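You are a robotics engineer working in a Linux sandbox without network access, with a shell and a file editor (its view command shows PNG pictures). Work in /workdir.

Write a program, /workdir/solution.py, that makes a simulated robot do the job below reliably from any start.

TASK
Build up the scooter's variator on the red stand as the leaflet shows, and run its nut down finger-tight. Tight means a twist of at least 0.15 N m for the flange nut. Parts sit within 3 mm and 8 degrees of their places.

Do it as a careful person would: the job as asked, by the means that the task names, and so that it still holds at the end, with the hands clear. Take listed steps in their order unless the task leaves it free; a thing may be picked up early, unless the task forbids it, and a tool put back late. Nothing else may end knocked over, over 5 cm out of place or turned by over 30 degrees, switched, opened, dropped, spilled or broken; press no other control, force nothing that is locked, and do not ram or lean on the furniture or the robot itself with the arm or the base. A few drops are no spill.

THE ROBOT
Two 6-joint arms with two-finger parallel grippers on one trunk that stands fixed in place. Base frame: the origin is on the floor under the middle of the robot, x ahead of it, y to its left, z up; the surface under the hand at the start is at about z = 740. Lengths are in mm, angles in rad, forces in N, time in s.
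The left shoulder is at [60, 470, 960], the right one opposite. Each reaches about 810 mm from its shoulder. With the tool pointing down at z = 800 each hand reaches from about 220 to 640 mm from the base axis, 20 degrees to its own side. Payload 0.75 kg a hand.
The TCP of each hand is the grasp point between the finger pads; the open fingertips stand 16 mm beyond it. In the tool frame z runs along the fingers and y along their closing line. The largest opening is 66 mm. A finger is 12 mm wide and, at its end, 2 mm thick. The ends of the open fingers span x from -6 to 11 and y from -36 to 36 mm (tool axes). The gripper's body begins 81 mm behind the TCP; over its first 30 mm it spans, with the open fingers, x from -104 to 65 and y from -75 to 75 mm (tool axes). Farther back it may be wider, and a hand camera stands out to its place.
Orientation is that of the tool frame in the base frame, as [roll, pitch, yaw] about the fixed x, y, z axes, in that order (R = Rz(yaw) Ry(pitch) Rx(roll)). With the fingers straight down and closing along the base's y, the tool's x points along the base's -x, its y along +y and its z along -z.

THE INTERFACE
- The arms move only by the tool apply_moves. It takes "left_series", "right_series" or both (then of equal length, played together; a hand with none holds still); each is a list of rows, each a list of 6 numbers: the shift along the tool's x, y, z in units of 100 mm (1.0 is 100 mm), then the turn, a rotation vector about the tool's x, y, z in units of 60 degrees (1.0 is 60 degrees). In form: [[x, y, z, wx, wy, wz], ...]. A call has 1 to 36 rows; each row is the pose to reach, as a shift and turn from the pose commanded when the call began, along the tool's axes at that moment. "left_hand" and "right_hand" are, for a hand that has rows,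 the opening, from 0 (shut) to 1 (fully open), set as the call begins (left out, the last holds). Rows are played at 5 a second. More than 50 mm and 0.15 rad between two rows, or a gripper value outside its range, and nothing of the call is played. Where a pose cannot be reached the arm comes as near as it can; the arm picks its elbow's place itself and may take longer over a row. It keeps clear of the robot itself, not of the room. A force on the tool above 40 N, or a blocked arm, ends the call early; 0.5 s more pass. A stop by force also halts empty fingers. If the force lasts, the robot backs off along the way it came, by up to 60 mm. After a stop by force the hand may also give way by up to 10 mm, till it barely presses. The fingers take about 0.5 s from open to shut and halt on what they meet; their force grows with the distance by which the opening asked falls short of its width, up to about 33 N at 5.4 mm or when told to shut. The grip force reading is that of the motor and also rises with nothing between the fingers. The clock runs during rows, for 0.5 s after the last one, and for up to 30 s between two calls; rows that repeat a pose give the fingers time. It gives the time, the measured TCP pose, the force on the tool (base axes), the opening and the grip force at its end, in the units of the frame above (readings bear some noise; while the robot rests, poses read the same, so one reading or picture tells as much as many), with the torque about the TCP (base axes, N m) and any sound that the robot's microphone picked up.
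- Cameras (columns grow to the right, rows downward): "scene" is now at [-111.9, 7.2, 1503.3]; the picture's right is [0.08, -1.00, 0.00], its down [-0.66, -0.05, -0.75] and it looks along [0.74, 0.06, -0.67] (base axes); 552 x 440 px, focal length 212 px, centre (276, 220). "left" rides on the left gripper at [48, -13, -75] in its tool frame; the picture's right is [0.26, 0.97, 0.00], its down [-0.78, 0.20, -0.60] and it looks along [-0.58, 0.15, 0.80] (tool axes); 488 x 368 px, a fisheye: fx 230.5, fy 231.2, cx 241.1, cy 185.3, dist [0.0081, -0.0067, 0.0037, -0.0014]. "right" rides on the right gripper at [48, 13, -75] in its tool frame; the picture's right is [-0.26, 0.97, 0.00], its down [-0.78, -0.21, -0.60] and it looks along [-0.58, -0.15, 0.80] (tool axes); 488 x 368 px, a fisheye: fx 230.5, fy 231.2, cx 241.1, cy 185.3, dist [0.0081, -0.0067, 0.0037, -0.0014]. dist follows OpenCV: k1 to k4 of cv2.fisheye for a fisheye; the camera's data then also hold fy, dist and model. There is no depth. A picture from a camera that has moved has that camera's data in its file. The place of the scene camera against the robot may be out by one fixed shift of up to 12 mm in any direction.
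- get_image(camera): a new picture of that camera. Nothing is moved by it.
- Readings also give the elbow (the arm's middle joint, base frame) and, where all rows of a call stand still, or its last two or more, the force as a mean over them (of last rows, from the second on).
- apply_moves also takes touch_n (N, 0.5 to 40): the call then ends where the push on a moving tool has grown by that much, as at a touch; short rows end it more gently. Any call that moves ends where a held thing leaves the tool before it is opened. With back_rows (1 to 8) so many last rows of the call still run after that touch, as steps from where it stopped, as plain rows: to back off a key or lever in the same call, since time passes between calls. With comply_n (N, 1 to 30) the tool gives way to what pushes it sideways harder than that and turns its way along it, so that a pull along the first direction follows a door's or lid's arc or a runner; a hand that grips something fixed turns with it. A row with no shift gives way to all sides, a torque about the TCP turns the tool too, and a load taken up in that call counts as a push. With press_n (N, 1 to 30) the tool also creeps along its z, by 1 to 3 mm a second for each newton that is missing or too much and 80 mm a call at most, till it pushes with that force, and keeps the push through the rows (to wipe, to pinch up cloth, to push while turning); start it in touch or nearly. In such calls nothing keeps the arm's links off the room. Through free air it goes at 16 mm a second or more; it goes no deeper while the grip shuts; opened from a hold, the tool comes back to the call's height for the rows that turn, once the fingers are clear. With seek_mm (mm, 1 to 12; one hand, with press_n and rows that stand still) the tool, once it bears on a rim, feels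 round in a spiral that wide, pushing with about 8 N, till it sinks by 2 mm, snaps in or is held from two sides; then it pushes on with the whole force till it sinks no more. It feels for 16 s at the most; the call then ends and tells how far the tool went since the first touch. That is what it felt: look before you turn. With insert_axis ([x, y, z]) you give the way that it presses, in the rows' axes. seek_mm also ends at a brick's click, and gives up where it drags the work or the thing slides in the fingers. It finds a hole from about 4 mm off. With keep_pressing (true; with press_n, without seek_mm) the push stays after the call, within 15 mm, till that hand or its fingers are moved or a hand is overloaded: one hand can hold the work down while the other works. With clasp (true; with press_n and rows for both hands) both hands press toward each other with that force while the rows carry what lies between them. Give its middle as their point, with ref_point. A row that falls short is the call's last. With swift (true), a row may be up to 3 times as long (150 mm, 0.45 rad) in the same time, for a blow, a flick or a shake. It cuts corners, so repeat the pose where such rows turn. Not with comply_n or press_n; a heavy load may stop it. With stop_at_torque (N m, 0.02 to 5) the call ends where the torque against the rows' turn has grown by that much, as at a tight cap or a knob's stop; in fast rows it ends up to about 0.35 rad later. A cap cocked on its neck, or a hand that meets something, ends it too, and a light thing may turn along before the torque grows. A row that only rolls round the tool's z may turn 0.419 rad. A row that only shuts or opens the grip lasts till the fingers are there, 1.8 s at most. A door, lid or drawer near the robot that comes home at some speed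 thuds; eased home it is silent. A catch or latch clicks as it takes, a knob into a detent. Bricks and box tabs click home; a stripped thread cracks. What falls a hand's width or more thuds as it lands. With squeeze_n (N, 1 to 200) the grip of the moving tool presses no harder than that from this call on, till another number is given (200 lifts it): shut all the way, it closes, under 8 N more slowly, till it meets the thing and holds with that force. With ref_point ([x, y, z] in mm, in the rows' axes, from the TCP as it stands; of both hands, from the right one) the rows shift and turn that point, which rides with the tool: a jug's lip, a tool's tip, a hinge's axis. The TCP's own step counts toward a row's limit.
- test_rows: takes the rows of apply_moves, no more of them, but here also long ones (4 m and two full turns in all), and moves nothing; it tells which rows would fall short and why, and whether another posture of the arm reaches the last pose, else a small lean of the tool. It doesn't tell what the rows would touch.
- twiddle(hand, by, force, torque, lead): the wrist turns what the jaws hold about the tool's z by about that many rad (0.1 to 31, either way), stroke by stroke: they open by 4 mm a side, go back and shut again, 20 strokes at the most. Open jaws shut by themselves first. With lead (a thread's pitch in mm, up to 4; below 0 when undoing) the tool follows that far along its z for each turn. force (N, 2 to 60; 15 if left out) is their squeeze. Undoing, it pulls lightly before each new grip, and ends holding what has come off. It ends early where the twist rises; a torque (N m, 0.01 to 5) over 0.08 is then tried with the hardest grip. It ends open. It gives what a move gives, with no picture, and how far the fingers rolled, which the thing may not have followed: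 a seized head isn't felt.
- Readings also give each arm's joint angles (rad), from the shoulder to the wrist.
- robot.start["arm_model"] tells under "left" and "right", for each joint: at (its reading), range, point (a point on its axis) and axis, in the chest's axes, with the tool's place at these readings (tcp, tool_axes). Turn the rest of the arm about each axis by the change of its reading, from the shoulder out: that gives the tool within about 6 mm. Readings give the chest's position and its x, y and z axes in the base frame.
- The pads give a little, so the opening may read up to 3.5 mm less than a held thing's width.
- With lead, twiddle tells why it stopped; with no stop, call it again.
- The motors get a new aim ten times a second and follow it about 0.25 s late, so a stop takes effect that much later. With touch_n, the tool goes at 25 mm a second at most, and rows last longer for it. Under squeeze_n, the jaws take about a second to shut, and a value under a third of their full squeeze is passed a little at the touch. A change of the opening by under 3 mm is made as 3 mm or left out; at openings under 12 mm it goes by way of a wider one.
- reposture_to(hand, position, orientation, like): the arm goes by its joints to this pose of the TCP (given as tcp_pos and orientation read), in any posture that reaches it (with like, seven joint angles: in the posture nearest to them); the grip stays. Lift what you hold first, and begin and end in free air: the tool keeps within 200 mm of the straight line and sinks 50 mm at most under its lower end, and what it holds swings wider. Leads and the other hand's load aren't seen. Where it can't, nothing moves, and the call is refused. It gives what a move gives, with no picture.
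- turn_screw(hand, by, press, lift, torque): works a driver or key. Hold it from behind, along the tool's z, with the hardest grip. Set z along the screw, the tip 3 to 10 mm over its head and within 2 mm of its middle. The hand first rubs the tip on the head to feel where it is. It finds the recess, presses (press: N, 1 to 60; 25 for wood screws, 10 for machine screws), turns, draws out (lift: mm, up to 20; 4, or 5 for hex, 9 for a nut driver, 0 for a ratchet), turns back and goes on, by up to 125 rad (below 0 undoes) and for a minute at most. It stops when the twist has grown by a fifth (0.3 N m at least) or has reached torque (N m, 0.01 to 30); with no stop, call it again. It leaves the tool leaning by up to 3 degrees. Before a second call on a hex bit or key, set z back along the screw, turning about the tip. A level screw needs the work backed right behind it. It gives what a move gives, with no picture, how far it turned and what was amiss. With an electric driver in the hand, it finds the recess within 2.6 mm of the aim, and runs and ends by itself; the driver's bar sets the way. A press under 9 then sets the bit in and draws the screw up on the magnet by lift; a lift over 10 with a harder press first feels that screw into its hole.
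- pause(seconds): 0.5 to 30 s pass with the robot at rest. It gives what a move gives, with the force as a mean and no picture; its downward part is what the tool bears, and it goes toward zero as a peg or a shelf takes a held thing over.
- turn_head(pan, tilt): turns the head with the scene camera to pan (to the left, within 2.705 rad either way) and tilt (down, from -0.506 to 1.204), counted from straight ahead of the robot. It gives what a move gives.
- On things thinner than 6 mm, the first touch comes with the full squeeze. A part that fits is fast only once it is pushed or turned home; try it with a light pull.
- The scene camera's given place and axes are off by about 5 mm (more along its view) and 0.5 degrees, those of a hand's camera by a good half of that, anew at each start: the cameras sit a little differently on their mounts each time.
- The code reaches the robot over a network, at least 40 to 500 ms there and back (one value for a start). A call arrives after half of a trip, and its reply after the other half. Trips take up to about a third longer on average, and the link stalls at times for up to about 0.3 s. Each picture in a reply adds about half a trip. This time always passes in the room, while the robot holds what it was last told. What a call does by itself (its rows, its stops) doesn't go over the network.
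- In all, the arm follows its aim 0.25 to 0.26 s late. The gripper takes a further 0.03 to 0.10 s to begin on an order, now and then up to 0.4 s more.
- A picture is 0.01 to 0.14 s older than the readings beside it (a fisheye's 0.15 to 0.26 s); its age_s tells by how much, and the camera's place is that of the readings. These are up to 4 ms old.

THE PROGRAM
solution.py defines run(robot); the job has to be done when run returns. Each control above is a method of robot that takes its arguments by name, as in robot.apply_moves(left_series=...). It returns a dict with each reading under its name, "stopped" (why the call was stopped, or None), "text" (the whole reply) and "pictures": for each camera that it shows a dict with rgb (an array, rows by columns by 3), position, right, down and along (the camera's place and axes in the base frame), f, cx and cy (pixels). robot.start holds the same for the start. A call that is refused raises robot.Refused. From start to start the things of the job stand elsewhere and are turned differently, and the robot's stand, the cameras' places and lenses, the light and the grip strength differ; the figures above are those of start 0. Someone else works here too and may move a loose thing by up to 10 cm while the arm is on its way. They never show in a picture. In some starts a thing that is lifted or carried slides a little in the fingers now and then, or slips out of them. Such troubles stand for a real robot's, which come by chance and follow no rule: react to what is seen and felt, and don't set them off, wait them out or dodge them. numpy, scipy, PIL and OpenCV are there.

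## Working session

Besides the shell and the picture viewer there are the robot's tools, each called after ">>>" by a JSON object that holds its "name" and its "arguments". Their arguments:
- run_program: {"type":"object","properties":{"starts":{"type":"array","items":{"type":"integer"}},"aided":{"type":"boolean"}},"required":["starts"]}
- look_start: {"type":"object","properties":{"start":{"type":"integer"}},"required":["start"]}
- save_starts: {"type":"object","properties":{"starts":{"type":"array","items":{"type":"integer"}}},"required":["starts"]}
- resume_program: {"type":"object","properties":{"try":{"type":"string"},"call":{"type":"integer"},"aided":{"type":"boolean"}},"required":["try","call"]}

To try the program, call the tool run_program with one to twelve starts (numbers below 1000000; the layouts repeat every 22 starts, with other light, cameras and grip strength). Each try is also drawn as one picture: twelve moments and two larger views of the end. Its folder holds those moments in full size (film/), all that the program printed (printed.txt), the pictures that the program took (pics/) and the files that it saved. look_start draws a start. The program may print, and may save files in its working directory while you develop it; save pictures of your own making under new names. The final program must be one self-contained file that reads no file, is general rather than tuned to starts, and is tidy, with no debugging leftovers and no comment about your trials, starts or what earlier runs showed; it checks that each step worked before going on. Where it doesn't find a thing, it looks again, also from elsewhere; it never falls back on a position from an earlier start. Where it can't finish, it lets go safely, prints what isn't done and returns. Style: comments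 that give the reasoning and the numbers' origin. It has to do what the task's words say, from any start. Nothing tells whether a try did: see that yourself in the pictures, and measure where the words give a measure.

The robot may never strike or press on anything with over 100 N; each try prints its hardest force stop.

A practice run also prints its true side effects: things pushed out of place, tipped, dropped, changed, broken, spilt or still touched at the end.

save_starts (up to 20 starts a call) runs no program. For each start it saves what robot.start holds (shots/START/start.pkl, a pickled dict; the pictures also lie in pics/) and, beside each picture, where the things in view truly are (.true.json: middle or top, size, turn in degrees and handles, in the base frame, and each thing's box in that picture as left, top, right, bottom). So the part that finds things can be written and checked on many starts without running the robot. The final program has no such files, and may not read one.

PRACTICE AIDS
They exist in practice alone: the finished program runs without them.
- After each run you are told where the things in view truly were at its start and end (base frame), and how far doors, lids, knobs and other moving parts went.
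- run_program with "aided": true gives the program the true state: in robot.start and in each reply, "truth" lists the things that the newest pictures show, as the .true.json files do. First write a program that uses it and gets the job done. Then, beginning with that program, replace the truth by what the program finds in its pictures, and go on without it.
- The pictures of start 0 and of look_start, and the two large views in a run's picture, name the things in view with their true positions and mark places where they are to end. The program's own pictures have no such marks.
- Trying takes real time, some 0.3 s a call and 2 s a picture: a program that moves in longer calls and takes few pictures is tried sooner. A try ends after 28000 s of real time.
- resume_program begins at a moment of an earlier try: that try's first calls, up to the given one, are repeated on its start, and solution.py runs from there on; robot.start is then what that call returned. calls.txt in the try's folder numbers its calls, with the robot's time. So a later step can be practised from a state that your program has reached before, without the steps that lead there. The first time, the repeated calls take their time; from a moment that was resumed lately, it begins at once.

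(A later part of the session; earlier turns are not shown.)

>>> {"name": "run_program", "arguments": {"starts": [101,90], "aided": true}}

```text
start 101: the program ran to its end; ended at 3567 s after 1134 calls; force stops 0; side effects: none; picture: runs/023_start101/film.png
truly, at the start (base frame, mm): variator pulley middle [538.0, 78.0, 781.0], turned -94.0 degrees; steel boss middle [438.0, 270.0, 768.0], turned -26.0 degrees; ramp plate middle [520.0, -111.0, 763.0], turned 168.0 degrees; roller weight middle [554.0, 422.0, 759.0], turned 100.0 degrees; roller weight middle [607.0, -250.0, 759.0], turned 23.0 degrees; roller weight middle [598.0, 209.0, 759.0], turned 128.0 degrees; roller weight middle [609.0, -142.0, 759.0], turned -93.0 degrees; roller weight middle [518.0, 171.0, 747.0], turned -6.0 degrees; roller weight middle [545.0, -213.0, 759.0], turned 127.0 degrees; slide piece middle [637.0, 188.0, 746.0], turned -91.0 degrees; slide piece middle [513.0, 319.0, 758.0], turned 106.0 degrees; flange nut middle [424.0, -227.0, 755.0], turned -156.0 degrees; parts board middle [534.0, -139.0, 748.0], turned -93.0 degrees; parts board middle [540.0, 315.0, 748.0], turned -90.0 degrees
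truly, at the end (base frame, mm): variator pulley middle [340.0, 8.0, 781.0], turned -78.0 degrees; ramp plate middle [340.0, 8.0, 799.0], turned 162.0 degrees; roller weight middle [362.0, -17.0, 781.0], turned 132.0 degrees; slide piece middle [637.0, 188.0, 746.0], turned -91.0 degrees; slide piece middle [294.0, 23.0, 797.0], turned 162.0 degrees; flange nut middle [428.0, -248.0, 755.0], turned -151.0 degrees; duster middle [509.0, 557.0, 759.0], its own corners [[434.0, 615.0, 769.0], [487.0, 562.0, 741.0], [467.0, 499.0, 741.0], [581.0, 630.0, 741.0]], 28% lying open; parts board middle [540.0, 315.0, 748.0], turned -90.0 degrees; parts board middle [529.0, -149.0, 748.0], turned -88.0 degrees
ide cost inf None
  examine 455 [('slide', '0.69', '[633.5 191.1 744.4 | z 0.00 -1.00 -0.01 yaw -115.2]'), ('slide', '0.60', '[633.2 191.2 744.8 | z -0.00 -1.00 -0.00 yaw 22.4]')]
  examine 456 [('slide', '0.68', '[632.9 191.4 745.2 | z 0.00 -1.00 -0.02 yaw -122.3]'), ('slide', '0.61', '[632.9 192.1 745.3 | z -0.03 -1.00 0.01 yaw -23.3]')]
plan slide cost inf None
  examine 457 [('slide', '0.63', '[633.6 191.0 744.4 | z 0.01 -1.00 -0.03 yaw -112.5]'), ('slide', '0.54', '[633.2 191.1 744.8 | z -0.00 -1.00 -0.02 yaw 58.9]')]
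  examine 458 [('slide', '0.64', '[632.9 192.5 745.2 | z -0.01 -1.00 -0.02 yaw -119.2]'), ('slide', '0.56', '[632.5 191.6 746.0 | z -0.03 -1.00 0.02 yaw -38.1]')]
plan slide cost inf None
  examine 459 [('slide', '0.63', '[633.4 191.3 744.5 | z 0.00 -1.00 -0.01 yaw -125.2]'), ('slide', '0.50', '[633.0 191.4 745.0 | z -0.01 -1.00 -0.00 yaw 14.3]')]
  examine 460 [('slide', '0.66', '[633.0 192.6 745.3 | z -0.02 -1.00 -0.02 yaw -144.9]'), ('slide', '0.52', '[632.2 192.0 746.3 | z -0.01 -1.00 -0.01 yaw 14.5]')]
plan slide cost inf None
  examine 461 [('slide', '0.61', '[632.4 191.7 744.9 | z 0.00 -1.00 -0.01 yaw -153.5]'), ('slide', '0.44', '[632.0 191.9 745.4 | z 0.00 -1.00 -0.01 yaw 16.5]')]
  examine 462 [('slide', '0.59', '[631.8 192.0 745.9 | z 0.01 -1.00 -0.01 yaw -61.7]'), ('slide', '0.52', '[631.9 192.0 745.7 | z 0.01 -1.00 -0.00 yaw 37.9]')]
plan slide cost inf None
  examine 463 [('slide', '0.61', '[633.7 191.1 744.8 | z -0.00 -1.00 -0.00 yaw -174.2]'), ('slide', '0.36', '[625.1 194.6 752.7 | z -0.65 -0.11 0.75 yaw -83.9]')]
  examine 464 [('slide', '0.65', '[632.3 191.9 746.2 | z -0.00 -1.00 -0.02 yaw -94.9]'), ('slide', '0.53', '[632.3 191.9 746.3 | z -0.01 -1.00 -0.02 yaw 62.2]')]
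plan slide cost inf None
  examine 465 [('slide', '0.65', '[633.7 191.0 744.2 | z -0.00 -1.00 -0.00 yaw -132.6]'), ('slide', '0.48', '[632.8 191.6 745.3 | z -0.00 -1.00 -0.01 yaw 39.2]')]
  examine 466 [('slide', '0.67', '[632.3 191.9 746.0 | z -0.01 -1.00 -0.02 yaw -119.4]'), ('slide', '0.55', '[632.5 192.0 745.8 | z -0.01 -1.00 -0.01 yaw 15.4]')]
plan slide cost inf None
the slide could not be picked up
Traceback (most recent call last):
  File "solution.py", line 2282, in run
    fitter.do_step(kind, count)
    ~~~~~~~~~~~~~~^^^^^^^^^^^^^
  File "solution.py", line 2265, in do_step
    raise Trouble(f"the {kind} step kept going wrong")
<run_path>.Trouble: the slide step kept going wrong
stopping: the slide step kept going wrong
not done: slide, nut

start 90: the program ran to its end; ended at 1738 s after 677 calls; force stops 0; side effects: none; picture: runs/023_start90/film.png
truly, at the start (base frame, mm): variator pulley middle [502.0, -59.0, 781.0], turned 19.0 degrees; steel boss middle [554.0, 81.0, 768.0], turned -152.0 degrees; ramp plate middle [548.0, -308.0, 761.0], turned -79.0 degrees; roller weight middle [416.0, 250.0, 747.0], turned 97.0 degrees; roller weight middle [514.0, -217.0, 759.0], turned 171.0 degrees; roller weight middle [496.0, 96.0, 759.0], turned 107.0 degrees; roller weight middle [389.0, -213.0, 747.0], turned 69.0 degrees; roller weight middle [667.0, 148.0, 747.0], turned -90.0 degrees; roller weight middle [667.0, -333.0, 747.0], turned 45.0 degrees; slide piece middle [500.0, 246.0, 758.0], turned -5.0 degrees; slide piece middle [445.0, 150.0, 758.0], turned -57.0 degrees; slide piece middle [563.0, 174.0, 758.0], turned 16.0 degrees; flange nut middle [659.0, -229.0, 752.0], turned 143.0 degrees; parts board middle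 [540.0, 165.0, 748.0], turned -90.0 degrees; parts board middle [540.0, -285.0, 748.0], turned -90.0 degrees; duster middle [509.0, 407.0, 759.0], its own corners [[434.0, 465.0, 769.0], [487.0, 412.0, 741.0], [467.0, 349.0, 741.0], [581.0, 480.0, 741.0]], 28% lying open
truly, at the end (base frame, mm): variator pulley middle [343.0, -31.0, 781.0], turned 8.0 degrees; ramp plate middle [344.0, -31.0, 799.0], turned -112.0 degrees; slide piece middle [313.0, 8.0, 797.0], turned 127.0 degrees; slide piece middle [392.0, -24.0, 797.0], turned 7.0 degrees; slide piece middle [324.0, -77.0, 797.0], turned -113.0 degrees; flange nut middle [343.0, -31.0, 812.0], turned 172.0 degrees; duster middle [509.0, 407.0, 759.0], its own corners [[434.0, 465.0, 769.0], [487.0, 412.0, 741.0], [467.0, 349.0, 741.0], [581.0, 480.0, 741.0]], 28% lying open; parts board middle [540.0, -285.0, 748.0], turned -90.0 degrees; parts board middle [540.0, 165.0, 748.0], turned -90.0 degrees
t cost 2 ('right', 19, 'lean 2', 31, True)
  pre-grasp 166 0.81 (-0.2 -0.4 0.5 | 0.0 0.1 -0.6)
  at grasp (0.6 1.0 0.5 | -0.2 0.2 -0.3)
  hold 167 w 18.3 0.70 0.86 111 (-0.8 0.1 -0.5 | -0.5 -0.0 -1.5)
  hold 168 w 18.3 0.76 0.86 111 (0.1 0.1 -0.3 | -0.4 -0.3 -0.2)
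  stand in 168 right 0.92 216 (-0.2 0.2 -0.1 | -0.0 0.0 -0.4)
  feel (0, 0) over (-0.6 -0.3 20.7 | -0.2 -0.1 -0.3) then (0.9 -0.9 9.9 | -0.1 -0.2 -0.4) top 17.5 [-2.6, -4.4, 6.6]
  stand in 169 right 0.88 193 (-0.1 -0.5 0.3 | 0.1 -0.1 -0.1)
  nut 0.67 [0.3 0.5 80.8 | z 0.00 0.01 1.00 yaw 71.3]
  stroke q5 2.87 w 18.3 [0.07, -0.28, 0.09] False
  stand in 170 right 0.91 195 (-0.0 -0.6 0.4 | 0.0 0.0 -0.1)
  nut 0.75 [0.3 0.5 79.9 | z -0.00 0.01 1.00 yaw 69.5]
  stroke q5 2.87 w 18.3 [-0.34, 0.08, 0.05] False
  stand in 171 right 0.89 190 (-0.2 -0.7 0.4 | -0.0 -0.1 -0.1)
  nut 0.75 [0.4 0.5 79.1 | z -0.00 0.01 1.00 yaw 69.0]
  stroke q5 2.87 w 18.3 [-0.34, 0.25, 0.03] False
  stand in 172 right 0.91 184 (-0.1 -0.5 0.4 | -0.0 -0.0 -0.1)
  nut 0.76 [0.3 0.3 77.7 | z -0.00 0.01 1.00 yaw 69.1]
  stroke q5 2.87 w 18.3 [0.09, 0.04, 0.03] False
  stand in 173 right 0.91 180 (-0.2 -0.8 0.3 | 0.1 0.1 0.0)
  nut 0.72 [0.2 0.4 76.6 | z 0.00 0.01 1.00 yaw 69.8]
  stroke q5 2.88 w 18.3 [0.04, 0.17, 0.01] False
  stand in 174 right 0.93 178 (-1.2 -3.2 0.5 | 0.0 -0.0 -0.6)
  nut 0.71 [0.2 0.4 75.2 | z 0.00 0.00 1.00 yaw 69.8]
  stroke q5 2.87 w 18.3 [0.13, -0.25, 0.1] False
  stand in 175 right 0.42 173 (-0.3 -0.6 -1.0 | 0.2 0.1 0.4)
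  nut 0.41 [-0.3 -0.5 81.2 | z 0.01 0.01 1.00 yaw 68.9]
right arm stopped: stopped in row 9 (right hand): the torque grew by the amount asked; the commanded pose is now the measured one
  stroke q5 1.19 w 18.3 [0.05, -0.14, -0.05] True
  stand in 176 right 0.89 250 (-1.1 -2.9 0.3 | -0.0 -0.1 -0.7)
  nut 0.81 [0.0 -0.4 73.7 | z -0.01 -0.01 1.00 yaw -109.3]
right arm stopped: stopped in row 16 (right hand): the torque grew by the amount asked; the commanded pose is now the measured one
  stroke q5 -0.86 w 18.3 [-0.26, 0.01, -0.12] True
  stand in 177 right 0.87 236 (-1.2 -2.7 -0.0 | 0.4 0.2 -0.1)
  nut 0.72 [0.0 -0.2 73.6 | z 0.00 -0.01 1.00 yaw -75.9]
right arm stopped: stopped in row 4 (right hand): the torque grew by the amount asked; the commanded pose is now the measured one
  stroke q5 -1.89 w 18.3 [-0.26, 0.0, -0.1] True
  stand in 178 right 0.86 203 (-1.2 -3.2 0.1 | 0.2 -0.1 -0.4)
  nut 0.61 [0.5 -0.2 73.8 | z -0.00 0.00 1.00 yaw -15.5]
the variator is built and its nut is tight
```

```bash
cd /workdir; ls; wc -l src/*.py; ls runs | tail -20
```

```text
build.py
crop.py
dev.py
devhook.py
edit.py
exp
lib0.py
mont.py
pics
replay.py
res.py
runs
shots
solution.py
src
src_v1
src_v2
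start0
t1.py
t10.py
t11.py
t12.py
t13.py
t14.py
t15.py
t16.py
t17.py
t18.py
t19.py
t2.py
t20.py
t21.py
t22.py
t23.py
t24.py
t25.py
t26.py
t27.py
t28.py
t29.py
t3.py
t30.py
t31.py
t32.py
t33.py
t34.py
t35.py
t4.py
t5.py
t6.py
t7.py
t7x.py
t8.py
t9.py
tab.py
vis0.py
    88 src/a_base.py
   101 src/b_shape.py
   141 src/c_models.py
   195 src/d_view.py
   298 src/e_arm.py
    56 src/f_colour.py
   144 src/g_bench.py
   271 src/h_find.py
   216 src/i_grasp.py
   361 src/j_job.py
   421 src/k_steps.py
  2292 total
009_start66
010_start24
010_start66
011_start23
012_start22
012_start45
013_start22
014_start22
014_start45
015_start22
016_start22
017_start22
018_start22
019_start22
020_start22
021_start67
021_start81
022_start67
023_start101
023_start90
```

```bash
cd /workdir; cat src/a_base.py src/b_shape.py src/c_models.py
```

```text
import copy
import functools
import itertools

import cv2
import numpy as np
from scipy import ndimage
from scipy.optimize import least_squares
from scipy.spatial import ConvexHull
from scipy.spatial.transform import Rotation

PI = np.pi
DEG = PI / 180
UP = np.array([0.0, 0.0, 1.0])
HANDS = ("left", "right")
TABLE = 740.0  # height of the bench, from the task


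class Trouble(Exception):
    """A step did not go as planned."""


# ---------------------------------------------------------------- poses (4 x 4, mm)

def unit(v):
    v = np.asarray(v, float)
    return v / (np.linalg.norm(v, axis=-1, keepdims=True) + 1e-12)


def wrap(angle, period=2 * PI):
    return (angle + period / 2) % period - period / 2


def pose(p=(0, 0, 0), R=None):
    T = np.eye(4)
    T[:3, 3] = p
    if R is not None:
        T[:3, :3] = R
    return T


def shift(x=0.0, y=0.0, z=0.0):
    return pose((x, y, z))


def turn(vector):
    return pose(R=Rotation.from_rotvec(np.array(vector, float)).as_matrix())


def rx(a):
    c, s = np.cos(a), np.sin(a)
    return np.array([[1, 0, 0, 0], [0, c, -s, 0], [0, s, c, 0], [0, 0, 0, 1.0]])


def ry(a):
    c, s = np.cos(a), np.sin(a)
    return np.array([[c, 0, s, 0], [0, 1, 0, 0], [-s, 0, c, 0], [0, 0, 0, 1.0]])


def rz(a):
    c, s = np.cos(a), np.sin(a)
    return np.array([[c, -s, 0, 0], [s, c, 0, 0], [0, 0, 1, 0], [0, 0, 0, 1.0]])


def inv(T):
    return pose(-T[:3, :3].T @ T[:3, 3], T[:3, :3].T)


def carry(T, points):
    return np.asarray(points, float) @ T[:3, :3].T + T[:3, 3]


def nudge(T, d):
    """T shifted by d[:3] and turned about its own origin by d[3:], both in the outer frame."""
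    return pose(T[:3, 3] + d[:3], turn(d[3:])[:3, :3] @ T[:3, :3])


def gap(A, B):
    """The d for which nudge(B, d) is A."""
    return np.r_[A[:3, 3] - B[:3, 3], Rotation.from_matrix(A[:3, :3] @ B[:3, :3].T).as_rotvec()]


def heading(v):
    return np.arctan2(v[1], v[0])


def norm(v):
    return float(np.linalg.norm(v))


# ---------------------------------------------------------------- solid models

class Shape:
    """A union of convex blocks and of tubes round z, with points along the edges that show."""

    def __init__(self, spacing):
        self.spacing = spacing
        self.blocks, self.tubes, self.outlines, self.far_rims = [], [], [], []
        self.corners = np.zeros((0, 3))
        self.points, self.tangents = np.zeros((0, 3)), np.zeros((0, 3))

    @property
    def radius(self):
        return np.linalg.norm(self.corners, axis=1).max()

    def block(self, corners, T=np.eye(4)):
        corners = carry(T, corners)
        self.blocks.append(np.unique(ConvexHull(corners).equations.round(6), axis=0))
        self.corners = np.r_[self.corners, corners]

    def box(self, xs, ys, zs, T=np.eye(4)):
        self.block(list(itertools.product(xs, ys, zs)), T)

    def tube(self, r_in, r_out, z0, z1, outline=None):
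        """outline: the stretch of z over which the tube's side shows against what is behind."""
        self.tubes.append((r_in, r_out, z0, z1))
        self.corners = np.r_[self.corners, ring(r_out, z0, 16), ring(r_out, z1, 16)]
        if outline:
            self.outlines.append((r_out, *outline))

    def line(self, *path, T=np.eye(4)):
        path = carry(T, path)
        for a, b in zip(path[:-1], path[1:]):
            n = max(1, round(norm(b - a) / self.spacing))
            self.points = np.r_[self.points, a + np.outer((np.arange(n) + 0.5) / n, b - a)]
            self.tangents = np.r_[self.tangents, np.tile(unit(b - a), (n, 1))]

    def circle(self, r, z, far_only=False):
        """far_only: a soft edge that shows only as the outline of the end that faces away."""
        points = ring(r, z, max(8, round(2 * PI * r / self.spacing)))
        tangents = unit(np.cross(UP, points))
        if far_only:
            self.far_rims.append((z, points, tangents))
        else:
            self.points, self.tangents = np.r_[self.points, points], np.r_[self.tangents, tangents]

    def distance(self, points):
        """A lower bound on each point's distance from the solid; negative inside it."""
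        near = np.full(len(points), np.inf)
        for planes in self.blocks:
            near = np.minimum(near, (planes[:, :3] @ points.T + planes[:, 3:]).max(0))
        r, z = np.hypot(points[:, 0], points[:, 1]), points[:, 2]
        for r_in, r_out, z0, z1 in self.tubes:
            bore = r_in - r if r_in else -r_out - r
            near = np.minimum(near, np.max([bore, r - r_out, z0 - z, z - z1], 0))
        return near

    def reach(self, eye, rays):
        """How far each ray from eye runs before it meets the solid (inf for a miss)."""
        near = np.full(len(rays), np.inf)
        for planes in self.blocks:
            slope = planes[:, :3] @ rays.T + 1e-12
            t = -(planes[:, :3] @ eye + planes[:, 3])[:, None] / slope
            enter = np.where(slope < 0, t, 0).max(0)
            leave = np.where(slope > 0, t, np.inf).min(0)
            near = np.where(enter < leave, np.minimum(near, enter), near)
        a = rays[:, 0] ** 2 + rays[:, 1] ** 2 + 1e-12
        mid = -(rays[:, :2] @ eye[:2]) / a
        miss = eye[0] ** 2 + eye[1] ** 2 - a * mid ** 2
        for r_in, r_out, z0, z1 in self.tubes:
            t0, t1 = (z0 - eye[2]) / (rays[:, 2] + 1e-12), (z1 - eye[2]) / (rays[:, 2] + 1e-12)
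            outer = np.sqrt(np.maximum(r_out ** 2 - miss, 0) / a)
            inner = np.sqrt(np.maximum(r_in ** 2 - miss, 0) / a)
            enter = np.maximum(np.minimum(t0, t1), mid - outer)
            leave = np.minimum(np.maximum(t0, t1), mid + outer)
            enter = np.where(np.abs(enter - mid) < inner, mid + inner, enter)
            near = np.where((enter < leave) & (enter > 0), np.minimum(near, enter), near)
        return near

    def edges(self, eye):
        """Edge points and their directions, with the tubes' outlines as seen from eye."""
        points, tangents = [self.points], [self.tangents]
        for z, rim, along in self.far_rims:
            if (eye[2] - z) * z < 0:
                points.append(rim)
                tangents.append(along)
        for r, z0, z1 in self.outlines:
            if norm(eye[:2]) > 1.3 * r:
                zs = np.linspace(z0, z1, max(2, round((z1 - z0) / self.spacing)))
                for side in (-1, 1):
                    a = heading(eye) + side * np.arccos(r / norm(eye[:2]))
                    points.append(np.array([r * np.cos(a), r * np.sin(a), 0]) + np.outer(zs, UP))
                    tangents.append(np.tile(UP, (len(zs), 1)))
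        return np.concatenate(points), np.concatenate(tangents)


def ring(r, z, n):
    a = np.arange(n) * 2 * PI / n
    return np.c_[r * np.cos(a), r * np.sin(a), np.full(n, z)]


# All sizes below were measured from the hand cameras' pictures of the things themselves.

STUD_TOP, RIM = 83.0, 62.0
CHANNELS = [rz((30 + 60 * k) * DEG) for k in range(6)]
RIBS = [rz(120 * k * DEG) for k in range(3)]


def add_pulley(s):
    """The parts of the stand that are round: rim, floor, hub and stud."""
    s.tube(58.5, 61.6, 24.2, 56.2, outline=(28, 54))
    s.tube(12.5, 61.6, 24.2, 31)
    s.tube(12.5, 17, 20, 40)
    s.tube(0, 6, 12, STUD_TOP, outline=(42, 80))
    for r, z in (61.6, 56.2), (58.5, 56.2), (61.6, 24.2), (12.5, 40), (17, 40), (5.5, STUD_TOP):
        s.circle(r, z)
    return s


def add_marks(s):
    """The three ribs and the square foot: all else looks the same every 60 degrees."""
    for T in RIBS:
        s.box((48.6, 59), (-2.1, 2.1), (25, 57), T)
        for y in -2.1, 2.1:
            s.line((48.6, y, 32), (48.6, y, 57), (57, y, 57), T=T)
    s.box((-65, 65), (-65, 65), (2.6, 11.3))
    for k in range(4):
        s.line((65, -65, 11.3), (65, 65, 11.3), (65, 65, 2.6), (65, -65, 2.6), T=rz(k * PI / 2))
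    return s


def stand_shape():
    """Origin on the bench under the stud, x through a rib and square to the red foot."""
    s = add_marks(add_pulley(Shape(3.0)))
    for T in CHANNELS:
        s.block([(x, y, z) for y in (-8.4, 8.4)
                 for x, z in ((39.6, 31), (57.1, 49.4), (57.1, 47.4))], T)
        s.box((19, 22.1), (-9, 9), (25, 38.1), T)
        for x, z in (19, 38.1), (22.1, 38.1), (39.6, 31), (57.1, 49.4):
            s.line((x, -8.2, z), (x, 8.2, z), T=T)
        for d in -1, 1:
            s.box((22, 57), (d * 9.65, d * 11.3), (25, 38.1), T)
            s.line((48.3, d * 8.4, 40.2), (57.1, d * 8.4, 49.4), T=T)
            for y in 9.65, 11.3:
                s.line((24, d * y, 38.1), (52, d * y, 38.1), T=T)
    return s


def boss_shape():
    s = Shape(2.0)
    s.tube(6.2, 11, -19.4, 19.4, outline=(-17, 17))
    for z in -19.3, 19.3:
        s.circle(11, z)
        s.circle(6.2, z)
    return s


def roller_shape():
    s = Shape(1.5)
    s.tube(0, 10, -6.5, 6.5, outline=(-5.5, 5.5))
    s.tube(0, 9, -7.5, 7.5)
    for d in -1, 1:
        s.circle(8.9, d * 7.45)
        s.circle(3.2, d * 7.5)
        s.circle(10, d * 6.5, far_only=True)
    return s


def plate_shape():
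    """Hub up, x through a notch; the six pads on it only serve as edges to see it by."""
    s = Shape(2.5)
    s.tube(7.2, 15, -6.5, 6.5, outline=(-1, 5))
    s.tube(7.2, 43.1, -6.5, -3.5)
    for r in 7.3, 15:
        s.circle(r, 6.5)
    a = np.linspace(7.8 * DEG, 112.2 * DEG, 41)
    arc = np.c_[56 * np.cos(a), 56 * np.sin(a), np.full(len(a), -3.5)]
    for T in RIBS:
        s.line(*arc, T=T)
        s.line((55.5, -7.6, -3.5), (43.1, -7.6, -3.5), (43.1, 7.6, -3.5), (55.5, 7.6, -3.5), T=T)
        sector = np.r_[arc[::5], [(20, 7.6, -3.5), (-3.4, 21.1, -3.5)]]
        s.block(np.r_[sector, sector - 3 * UP], T)
    for T in CHANNELS:
        s.line(*[(x, y, -2.9) for x, y in ((21.4, 7.1), (52, 7.1), (52, -7.1), (21.4, -7.1),
                                           (21.4, 7.1))], T=T)
    return s


def slide_shape():
    """Cap up, the groove open towards +x."""
    s = Shape(1.5)
    s.box((-6, -2.2), (-2.8, 2.8), (-9.3, 9.5))
    for d in -1, 1:
        s.box((-6, 6), (d * 2.8, d * 10), (-1.8, 9.5))
        s.box((-6, 6), (d * 2.8, d * 7.15), (-9.3, -1.8))
        profile = [(2.8, 9.5), (10, 9.5), (10, -1.8), (7.15, -1.8), (7.15, -9.3), (2.8, -9.3)]
        for x in -6, 6:
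            s.line(*[(x, d * y, z) for y, z in profile])
        for y, z in (10, 9.5), (10, -1.8), (7.15, -9.3):
            s.line((-6, d * y, z), (6, d * y, z))
        s.line(*[(x, d * 2.8, z) for x, z in ((-2.2, 9.5), (6, 9.5), (6, -9.3), (-2.2, -9.3))])
    for x, z in itertools.product((-6, -2.2), (-9.3, 9.5)):
        s.line((x, -2.8, z), (x, 2.8, z))
    return s


def nut_shape():
    """Flange down, x through a corner of the hexagon."""
    s = Shape(1.5)
    s.tube(6.1, 12.5, -6.5, -4)
    for r, z in (12.5, -4), (12.5, -6.5), (6.1, 6.5), (6.1, -6.5):
        s.circle(r, z)
    top, foot = ring(10.9, 6.5, 6), ring(10.9, -4, 6)
    s.block(np.r_[top, foot])
    s.line(*top, top[0])
    s.line(*foot, foot[0])
    for a, b in zip(top, foot):
        s.line(a, b)
    return s


def finger_shape(width):
    """Both fingers in the tool's frame: what they hide, and the outlines that show."""
    s = Shape(2.0)
    for d in -1, 1:
        T = shift(y=d * width / 2) @ np.diag([1, d, 1, 1.0])
        s.block([(-1.2, 0, 15.7), (8.5, 0, 15.7), (-1.2, 2.6, 15.7), (8.5, 2.8, 15.7),
                 (-25.1, 6.6, -50.8), (-25.1, 25, -50.8), (19.1, 24.3, -35.3), (20, 5, -35.3),
                 (20, 7, -60)], T)
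        s.block([(x, y, z) for y in (7, 26) for x, z in
                 ((19, -38), (26, -46), (27, -62), (-26, -52), (-32, -75), (20, -75))], T)
        s.line((-25, 6.68, -50.8), (-1.13, 0.04, 15.7), (8.44, 0.04, 15.7), T=T)
        s.line((8.44, 2.8, 15.7), (19, 24.2, -35.3), T=T)
    return s


STAND, ROUND, MARKS = stand_shape(), add_pulley(Shape(3.0)), add_marks(Shape(1.5))
MARKS.tubes = ROUND.tubes
SHAPES = {"boss": boss_shape(), "roller": roller_shape(), "plate": plate_shape(),
          "slide": slide_shape(), "nut": nut_shape()}
```

```bash
cd /workdir; cat src/d_view.py src/e_arm.py
```

```text
# ---------------------------------------------------------------- pictures

class View:
    """A picture, its camera's pose T, and the solids (shape, pose) known to stand in the way."""

    def __init__(self, picture, T, screens=()):
        self.rgb = np.asarray(picture["rgb"], np.float32)
        self.f = np.array([picture["f"], picture.get("fy", picture["f"])])
        self.c = np.array([picture["cx"], picture["cy"]])
        self.dist = picture.get("dist")
        self.T, self.screens = T, list(screens)
        self.grains = {}

    @property
    def eye(self):
        return self.T[:3, 3]

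    def bend(self, angle):
        k, a2 = self.dist, angle * angle
        return 1 + a2 * (k[0] + a2 * (k[1] + a2 * (k[2] + a2 * k[3])))

    def pixel(self, points):
        c = (np.asarray(points, float) - self.eye) @ self.T[:3, :3]
        if self.dist is None:
            return c[..., :2] / c[..., 2:] * self.f + self.c
        r = np.hypot(c[..., 0], c[..., 1]) + 1e-9
        angle = np.arctan2(r, c[..., 2])
        return c[..., :2] * (angle * self.bend(angle) / r)[..., None] * self.f + self.c

    def ray(self, uv):
        m = (np.asarray(uv, float) - self.c) / self.f
        r = np.linalg.norm(m, axis=-1, keepdims=True) + 1e-9
        angle = np.arctan(r) if self.dist is None else r / self.bend(r / self.bend(r))
        return np.concatenate([m * np.sin(angle) / r, np.cos(angle)], -1) @ self.T[:3, :3].T

    def on_level(self, uv, z):
        d = self.ray(uv)
        return self.eye + d * ((z - self.eye[2]) / np.minimum(d[..., 2:], -1e-3))

    def inside(self, uv, margin=4):
        """In the frame, and within the fisheye's lit circle (1.08 rad from its axis)."""
        size = np.array(self.rgb.shape[1::-1])
        ok = ((uv >= margin) & (uv <= size - 1 - margin)).all(-1)
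        if self.dist is not None:
            ok &= np.linalg.norm(uv - self.c, axis=-1) < 1.08 * self.f[0] - margin
        return ok

    def reach(self, rays, solids):
        near = np.full(len(rays), np.inf)
        for shape, T in solids:
            d = T[:3, 3] - self.eye
            close = np.flatnonzero(d @ d - np.maximum(rays @ d, 0) ** 2 < shape.radius ** 2)
            if len(close):
                hits = shape.reach(carry(inv(T), self.eye), rays[close] @ T[:3, :3])
                near[close] = np.minimum(near[close], hits)
        return near

    def sees(self, points, solids=()):
        d = points - self.eye
        length = np.linalg.norm(d, axis=1)
        near = self.reach(d / length[:, None], self.screens + list(solids))
        return (near > length - 0.7) & self.inside(self.pixel(points))

    def edges(self, shape, T):
        """The edge points of a posed shape that show, and their directions, in its own frame."""
        points, tangents = shape.edges(carry(inv(T), self.eye))
        world = carry(T, points)
        keep = np.flatnonzero(self.sees(world, [(shape, T)]))
        # An edge within 2.5 px of something in front of it would be mixed up with that outline.
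        uv, normal = self.across(world[keep], tangents[keep] @ T[:3, :3].T)
        length = np.linalg.norm(world[keep] - self.eye, axis=1)
        free = np.ones(len(keep), bool)
        for side in (-2.5, 2.5):
            free &= self.reach(self.ray(uv + side * normal), self.screens) > length - 2
        return points[keep[free]], tangents[keep[free]]

    def across(self, points, tangents):
        """Pixels of edge points and the unit vectors across the edges there."""
        uv = self.pixel(points)
        along = unit(self.pixel(points + 0.1 * tangents) - uv)
        return uv, np.c_[along[:, 1], -along[:, 0]]

    def steps(self, uv, normal, span):
        """Offsets across each edge, and the colour step per pixel at each offset."""
        offsets = np.arange(-span - 1, span + 1.01, 0.5)
        grid = uv[:, None] + offsets[None, :, None] * normal[:, None]
        along = (normal[:, ::-1] * [1, -1])[:, None]
        colour = sum(sample(self.rgb, grid + k * along) for k in (-0.8, 0, 0.8)) / 3
        step = np.linalg.norm(colour[:, 2:] - colour[:, :-2], axis=-1)
        return offsets[1:-1], step

    def grain(self, blur):
        """The direction of the edges near each pixel, as cosine and sine of twice its angle."""
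        if blur not in self.grains:
            soft = cv2.GaussianBlur(self.rgb, (0, 0), 0.7)
            gx, gy = (cv2.Sobel(soft, -1, *d, scale=1 / 8) for d in ((1, 0), (0, 1)))
            xx, yy, xy = (gx * gx).sum(2), (gy * gy).sum(2), (gx * gy).sum(2)
            # Steps well over 5 grey levels a pixel all count alike.
            field = np.dstack([xx - yy, 2 * xy]) / (xx + yy + 5 ** 2)[..., None]
            self.grains[blur] = cv2.GaussianBlur(field, (0, 0), blur)
        return self.grains[blur]

    def find_edges(self, uv, normal, span):
        """Offset of the likeliest colour step across each edge, and how clear it is (0 to 1)."""
        offsets, step = self.steps(uv, normal, span)
        a, b, c = step[:, :-2], step[:, 1:-1], step[:, 2:]
        liking = np.sqrt(b) * np.exp(-1.2 * (offsets[1:-1] / span) ** 2) * ((b >= a) & (b > c))
        pick = np.arange(len(uv)), liking.argmax(1)
        a, b, c = a[pick], b[pick], c[pick]
        found = offsets[1:-1][pick[1]] + 0.25 * (a - c) / np.minimum(a - 2 * b + c, -1e-6)
        # The grain alone gives steps of up to about 4 grey levels.
        return found, np.clip((b - 4) / 12, 0, 1) * (liking[pick] > 0)


def sample(image, uv):
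    uv = np.asarray(uv, np.float32)
    if uv.size == 0:
        return np.zeros(uv.shape[:-1] + image.shape[2:], np.float32)
    grid = uv.reshape(len(uv), -1, 2)
    out = cv2.remap(image, grid, None, cv2.INTER_CUBIC, borderMode=cv2.BORDER_REPLICATE)
    return out.reshape(uv.shape[:-1] + image.shape[2:])


def spread(mm, degrees, T=np.eye(4)):
    """Information matrix of a pose known to so many mm and degrees along the axes of T."""
    sigma = np.r_[np.broadcast_to(mm, 3), np.broadcast_to(degrees, 3) * DEG]
    axes = np.kron(np.eye(2), T[:3, :3])
    return axes @ np.diag(sigma ** -2.0) @ axes.T


class Fit:
    """A fitted pose T, the information that the pictures gave on it, and how well they agree."""

    def __init__(self, T, information, agree, count):
        self.T, self.information, self.agree, self.count = T, information, agree, count


def fit_edges(views, shape, T, prior, spans=(6, 4, 3, 2, 2), expected=None):
    """Pull a shape's edges onto the colour steps near them, held back by a prior on its pose."""
    expected = T if expected is None else expected
    for i, span in enumerate(spans):
        if i % 2 == 0:
            shown = [view.edges(shape, T) for view in views]
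        rows, offsets, clear = [], [], []
        for view, (points, tangents) in zip(views, shown):
            world = carry(T, points)
            uv, normal = view.across(world, tangents @ T[:3, :3].T)
            offset, weight = view.find_edges(uv, normal, span)
            push = np.stack([((view.pixel(world + 0.1 * e) - uv) * normal).sum(1) / 0.1
                             for e in np.eye(3)], 1)
            rows.append(np.c_[push, np.cross(world - T[:3, 3], push)])
            offsets.append(offset)
            clear.append(weight)
        J, offset, clear = map(np.concatenate, (rows, offsets, clear))
        d, scale = np.zeros(6), 0.2 * span + 0.1
        for _ in range(4):
            # Neighbouring edge points err alike, so each counts as good to 0.7 px only.
            weight = clear / (1 + ((offset - J @ d) / scale) ** 2) ** 2 / 0.7 ** 2
            information = J.T @ (J * weight[:, None])
            d = np.linalg.solve(information + prior, J.T @ (weight * offset) + prior @ gap(expected, T))
        T = nudge(T, d)
    agree = (clear * (np.abs(offset - J @ d) < 0.8)).sum() / max(len(offset), 1)
    return Fit(T, information, agree, len(offset))


def likeness(view, shape, poses, blur):
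    """How well the shape's edges run along the picture's at each of some neighbouring poses."""
    poses = np.array(poses)
    middle = poses[len(poses) // 2]
    points, tangents = view.edges(shape, middle)
    if len(points) < 8:
        return np.zeros(len(poses))
    keep = np.unique(np.linspace(0, len(points) - 1, 220).astype(int))
    points, tangents = points[keep], tangents[keep]
    normal = view.across(carry(middle, points), tangents @ middle[:3, :3].T)[1]
    doubled = np.c_[normal[:, 0] ** 2 - normal[:, 1] ** 2, 2 * normal[:, 0] * normal[:, 1]]
    uv = view.pixel(np.einsum("kij,nj->kni", poses[:, :3, :3], points) + poses[:, None, :3, 3])
    field = cv2.remap(view.grain(blur), uv.astype(np.float32), None, cv2.INTER_LINEAR)
    return (field * doubled).sum((1, 2)) / len(points)


def sweep(view, shape, T, angle, step=2.5):
    """The best pose among those that turn T about the eye by up to angle, in steps of pixels."""
    n = int(np.ceil(angle * view.f[0] / step))
    towards = unit(T[:3, 3] - view.eye)
    a = unit(np.cross(towards, view.T[:3, 0]))
    grid = np.mgrid[-n:n + 1, -n:n + 1].reshape(2, -1).T * step / view.f[0]
    turns = Rotation.from_rotvec(grid @ np.array([a, np.cross(towards, a)])).as_matrix()
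    poses = np.tile(np.eye(4), (len(grid), 1, 1))
    poses[:, :3, :3] = turns @ T[:3, :3]
    poses[:, :3, 3] = turns @ (T[:3, 3] - view.eye) + view.eye
    score = likeness(view, shape, poses, 0.6 * step)
    return poses[score.argmax()], score.max()


# ---------------------------------------------------------------- arms

SHOULDER = {"left": np.array([60, 470, 960.0]), "right": np.array([60, -470, 960.0])}
# Link lengths and the upper arm's built-in bend, worked out from robot.start["arm_model"].
UPPER, FORE, WRIST, BEND = 305.9, 300.0, 199.7, 0.1974
# Joint ranges of that model, less a margin; the elbow also stays clear of full stretch.
LOWEST = np.array([-2.9, -1.7, 0.42, -2.9, 0.12, -2.93])
HIGHEST = np.array([2.9, 1.2, 2.9, 2.9, 2.12, 2.93])
DOWN = ry(PI)  # fingers straight down, closing along the base's y
# The middle of the gripper's body. By test_rows, the robot keeps it ahead of x = 250 when low.
BODY = np.array([-30, 0, -110.0])


def forward(hand, q):
    upper = pose(SHOULDER[hand]) @ rz(q[0])
    elbow = carry(upper @ ry(q[1] + BEND), UPPER * UP)
    fore = pose(elbow) @ rz(q[0]) @ ry(q[1] + q[2]) @ shift(z=FORE)
    return fore @ rz(q[3]) @ ry(q[4]) @ rz(q[5]) @ shift(z=WRIST)


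def backward(hand, T):
    """The six joint angles for a tool pose, elbow up; None where it is out of reach."""
    w = T[:3, 3] - WRIST * T[:3, 2] - SHOULDER[hand]
    d = norm(w)
    if not 100 < d < UPPER + FORE:
        return None
    swing, slope = heading(w), np.arctan2(norm(w[:2]), w[2])
    lift = slope - np.arccos((UPPER ** 2 + d * d - FORE ** 2) / (2 * UPPER * d)) - BEND
    fold = slope + np.arccos((FORE ** 2 + d * d - UPPER ** 2) / (2 * FORE * d)) - lift
    M = (rz(swing) @ ry(lift + fold))[:3, :3].T @ T[:3, :3]
    return np.array([swing, lift, fold, heading(M[:, 2]), np.arccos(np.clip(M[2, 2], -1, 1)),
                     np.arctan2(M[2, 1], -M[2, 0])])


def within(q, margin=0.0):
    return q is not None and bool(np.all(q > LOWEST + margin) and np.all(q < HIGHEST - margin))


def jacobian(hand, q):
    T = forward(hand, q)
    return np.stack([gap(forward(hand, q + 1e-4 * e), T) / 1e-4 for e in np.eye(6)], 1)


def camera_pose(picture):
    u, _, v = np.linalg.svd(np.c_[picture["right"], picture["down"], picture["along"]])
    return pose(picture["position"], u @ v)


class Arm:
    """One arm, moved in true poses: the joints' offsets and their friction are allowed for."""

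    def __init__(self, robot, hand):
        self.robot, self.hand = robot, hand
        self.side = 1 if hand == "left" else -1
        self.held = None  # (shape, its pose in the tool's frame)
        self.note(robot.start)
        self.command, self.command_known = self.read, False
        # Reading minus command of a joint that last turned up (row 0) or down (row 1), in rad.
        # These are typical values; they are learnt anew from every free move.
        self.lag = np.array([[-3, -2, -4, -3, -4, -4], [3, 38, 12, 3, 4, 4]]) * 1e-3
        # True minus read joint angles, and the gripper's shift off the wrist's axis: calibrate().
        self.offset, self.flange = np.zeros(6), np.zeros(2)
        picture = robot.start["pictures"][hand]
        self.mount = self.told_mount = inv(forward(hand, self.read)) @ camera_pose(picture)
        self.mat = None  # the bench mat's colour as this camera shows it

    def note(self, reply):
        self.reply = reply
        R = Rotation.from_euler("xyz", reply[self.hand + "_orientation"]).as_matrix()
        self.read = backward(self.hand, pose(reply[self.hand + "_tcp_pos"], R))
        self.width = reply[self.hand + "_width"]
        if reply.get("stopped"):
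            print(f"{self.hand} arm stopped: {reply['stopped']}")
            self.command, self.command_known = self.read, False
        if self.held and self.width < 4:
            self.held = None
            raise Trouble(f"a part has slipped out of the {self.hand} hand")

    @property
    def q(self):
        return self.read + self.offset

    @property
    def tool(self):
        return self.at(self.q)

    def at(self, q):
        return forward(self.hand, q) @ shift(*self.flange)

    def joints(self, T, margin=0.0):
        """True joint angles for a true tool pose; None where the arm cannot take it."""
        x, _, z = carry(T, BODY)
        if x < 257 + 100 * margin and z < 930:
            return None
        q = backward(self.hand, T @ shift(*-self.flange))
        return q if q is not None and within(q - self.offset, margin) else None

    def anchor(self):
        """Rows count from the last command, which a stop or a press leaves unknown.

        It is set anew in the middle of each joint's friction, so that the arm stays where it is.
        """
        if self.command_known:
            return
        self.command = self.read
        for q in self.read - self.lag.mean(0), self.read:
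            T = forward(self.hand, q)
            try:
                reply = self.robot.reposture_to(
                    hand=self.hand, position=T[:3, 3].tolist(),
                    orientation=Rotation.from_matrix(T[:3, :3]).as_euler("xyz").tolist(),
                    like=self.reply[self.hand + "_joint angles"])
            except self.robot.Refused:
                continue
            self.command, self.command_known = q, True
            return self.note(reply)

    def send(self, commands, opening=None, **options):
        """Play joint commands as rows, in as many calls as they need. False after a stop."""
        if opening is not None:
            options[self.hand + "_hand"] = float(np.clip(opening / 66, 0, 1))
        while commands:
            start = inv(forward(self.hand, self.command))
            rows = [gap(start @ forward(self.hand, q), np.eye(4)) for q in commands[:36]]
            # A rotation vector jumps at half a turn, so a call ends before that.
            n = next((i for i, row in enumerate(rows) if norm(row[3:]) > 2.8), len(rows))
            rows = np.array(rows[:n]) / [100, 100, 100, PI / 3, PI / 3, PI / 3]
            self.command, commands = commands[n - 1], commands[n:]
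            self.note(self.robot.apply_moves(**{self.hand + "_series": rows.tolist()}, **options))
            if self.reply["stopped"]:
                return False
        return True

    def follow(self, path, step=36.0, free=True, **options):
        """Run through true joint positions, leading each joint's command by its friction."""
        if not path:
            return False
        self.anchor()
        commands, here, way = [self.command], self.read, np.full(6, -1)
        for q in np.array(path) - self.offset:
            moving = np.abs(q - here) > 1.2e-3  # less is lost in the readings' noise
            way = np.where(moving, q < here, way)
            here = np.where(moving, q, here)
            last = commands[-1]
            aim = np.where(moving, q - self.lag[way, range(6)], last)
            # Rows may be 50 mm and 0.15 rad long.
            for n in itertools.count(1):
                stops = [last + (aim - last) * i / n for i in range(n + 1)]
                poses = [forward(self.hand, stop) for stop in stops]
                gaps = [gap(b, a) for a, b in zip(poses, poses[1:])]
                if all(norm(d[:3]) < step and norm(d[3:]) < 0.14 for d in gaps):
                    break
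            commands += stops[1:]
        # Braking from full speed would carry the joints through their friction, 15 mm too far.
        shares = (0.5, 0.8, 0.95, 1, 1) if step > 20 else (1, 1)
        a, b = commands[-2:]
        done = self.send(commands[1:-1] + [a + (b - a) * share for share in shares], **options)
        if done and free:
            for j in np.flatnonzero(way >= 0):
                surprise = self.read[j] - self.command[j] - self.lag[way[j], j]
                self.lag[way[j], j] += 0.4 * np.clip(surprise, -0.015, 0.015)
        return done

    def line(self, T, start=None, spacing=8.0):
        """Joint positions along the straight line to T, cut short where the reach ends."""
        start = self.tool if start is None else start
        d = gap(T, start)
        n = int(max(norm(d[:3]) / spacing, norm(d[3:]) / 0.1)) + 1
        path = [self.joints(nudge(start, d * (i + 1) / n), -0.07) for i in range(n)]
        return list(itertools.takewhile(lambda q: q is not None, path))

    def glide(self, T, spacing=8.0, **options):
        """Move straight and slowly; short rows keep the joints calm where they turn back."""
        return self.follow(self.line(T, spacing=spacing), step=10.0, **options)

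    def withdraw(self, T):
        """Draw back to T; a part that is left behind may stop the move, so it is taken up again."""
        return any(self.glide(T, free=False) for _ in range(3))

    def settle(self, T, mm=1.2, tries=3):
        """Aim again till the readings agree: each aim scatters by about a millimetre."""
        for _ in range(tries):
            d = gap(T, self.tool)
            if norm(d[:2]) < mm and abs(d[2]) < 1.5 * mm and norm(d[3:]) < 0.6 * mm * DEG:
                break
            if not self.glide(T):
                return False
        return True

    def grip(self, opening, **options):
        self.anchor()
        return self.send([self.command] * 2, opening=opening, **options)

    def press(self, newtons, rows, **options):
        """Bear straight down with a set force; the robot itself moves the command for that."""
        before = self.tool  #D
        done = self.send([self.command] * rows, press_n=newtons,
                         insert_axis=(-self.tool[2, :3]).tolist(), **options)
        self.command_known = False
        print("   press", newtons, D6(gap(self.tool, before)), self.reply[self.hand + "_wrist_force"])  #D
        return done

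    def roll(self, angle, step, **options):
        """Turn the wrist alone, as far as its range goes. False after a stop."""
        angle = np.clip(self.read[5] + angle, LOWEST[5] + 0.05, HIGHEST[5] - 0.05) - self.read[5]
        turns = np.linspace(0, angle, int(abs(angle) / step) + 2)[1:]
        done = self.send([self.command + a * np.eye(6)[5] for a in turns], **options)
        self.command_known &= "press_n" not in options
        return done

    def look(self):
        picture = self.robot.get_image(camera=self.hand)["pictures"][self.hand]
        read = backward(self.hand, camera_pose(picture) @ inv(self.told_mount))
        return HandView(picture, self, read)

    def find_fingers(self, views):
        """The camera sits a few millimetres off its told place; the fingers show by how much."""
        fits = []
        for view in views:
            plain, shape = View(view.picture, self.told_mount), finger_shape(view.width)
            fits.append(max((fit_edges([plain], shape, shift(x, y), spread(4, 0.25),
                                       (12, 8, 6, 4, 3, 2), np.eye(4))
                             for x in (-3, 0, 3) for y in (-4, 0, 4)), key=lambda fit: fit.agree))
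        good = max(fit.agree for fit in fits) - 0.08
        d = np.median([gap(fit.T, np.eye(4)) for fit in fits if fit.agree > good], 0)
        self.mount = inv(nudge(np.eye(4), d)) @ self.told_mount
        print(self.hand, "fingers", d * [1, 1, 1, 57, 57, 57], [round(f.agree, 2) for f in fits])  #D


class HandView(View):
    """A hand camera's picture; its place follows the arm's calibration as that improves."""

    def __init__(self, picture, arm, read):
        super().__init__(picture, None)
        self.picture, self.arm, self.read = picture, arm, read
        self.width, self.held = arm.width, arm.held
        self.fingers = finger_shape(arm.width)
        self.place()
        dev_view(self)  #D

    def place(self):
        self.tool = self.arm.at(self.read + self.arm.offset)
        self.T = self.tool @ self.arm.mount
        self.screens = [(self.fingers, self.tool)]
        if self.held:
            self.screens.append((self.held[0], self.tool @ self.held[1]))
        return self


class Sighting:
    """The stand as one picture showed it, kept in the camera's frame."""

    def __init__(self, view, fit, stay):
        self.arm, self.read, self.stay = view.arm, view.read, stay
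        self.seen = inv(view.T) @ fit.T
        axes = np.kron(np.eye(2), view.T[:3, :3])
        # Beyond the fit's own scatter: the joints' play, and 0.5 % of the range from blur.
        ray = self.seen[:3, 3]
        scatter = axes.T @ np.linalg.inv(fit.information + spread(50, 20)) @ axes
        scatter += np.linalg.inv(spread(0.4, 0.15))
        scatter[:3, :3] += 0.005 ** 2 * np.outer(ray, ray)
        self.whiten = np.linalg.inv(np.linalg.cholesky(scatter))


def calibrate(arms, sightings):
    """Find the arms' errors under which all pictures show one level stand on the bench.

    Returns the stand's pose during its last stay (it gets a new pose each time it is moved).
    """
    stays = sorted({s.stay for s in sightings})

    def camera(s, x):
        errors = x[:16].reshape(2, 8)[arms.index(s.arm)]
        return forward(s.arm.hand, s.read + errors[:6]) @ shift(*errors[6:]) @ s.arm.mount

    def stand(x, stay):
        px, py, yaw = x[16:].reshape(-1, 3)[stays.index(stay)]
        return shift(px, py, TABLE) @ rz(yaw)

    # The readings' 2 to 6 degrees of error lie mostly in the two rolls of the wrist.
    sigma = np.tile([*np.radians([0.5, 0.4, 0.4, 1.8, 0.8, 3.0]), 1.2, 1.2], 2)

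    def misfit(x):
        return np.concatenate([x[:16] / sigma] + [
            s.whiten @ gap(inv(camera(s, x)) @ stand(x, s.stay), s.seen) for s in sightings])

    x = np.concatenate([np.r_[arm.offset, arm.flange] for arm in arms])
    for stay in stays:
        s = [s for s in sightings if s.stay == stay][-1]
        T = camera(s, x) @ s.seen
        x = np.r_[x, T[:2, 3], heading(T[:, 0])]
    x = least_squares(misfit, x, loss="soft_l1", x_scale="jac", max_nfev=12).x
    for arm, errors in zip(arms, x[:16].reshape(2, 8)):
        arm.offset, arm.flange = errors[:6], errors[6:]
    print("calibrated", x[:16] / np.tile([DEG] * 6 + [1, 1], 2), "rms", np.sqrt(np.mean(misfit(x) ** 2)).round(2), len(sightings))  #D
    return stand(x, stays[-1])
```

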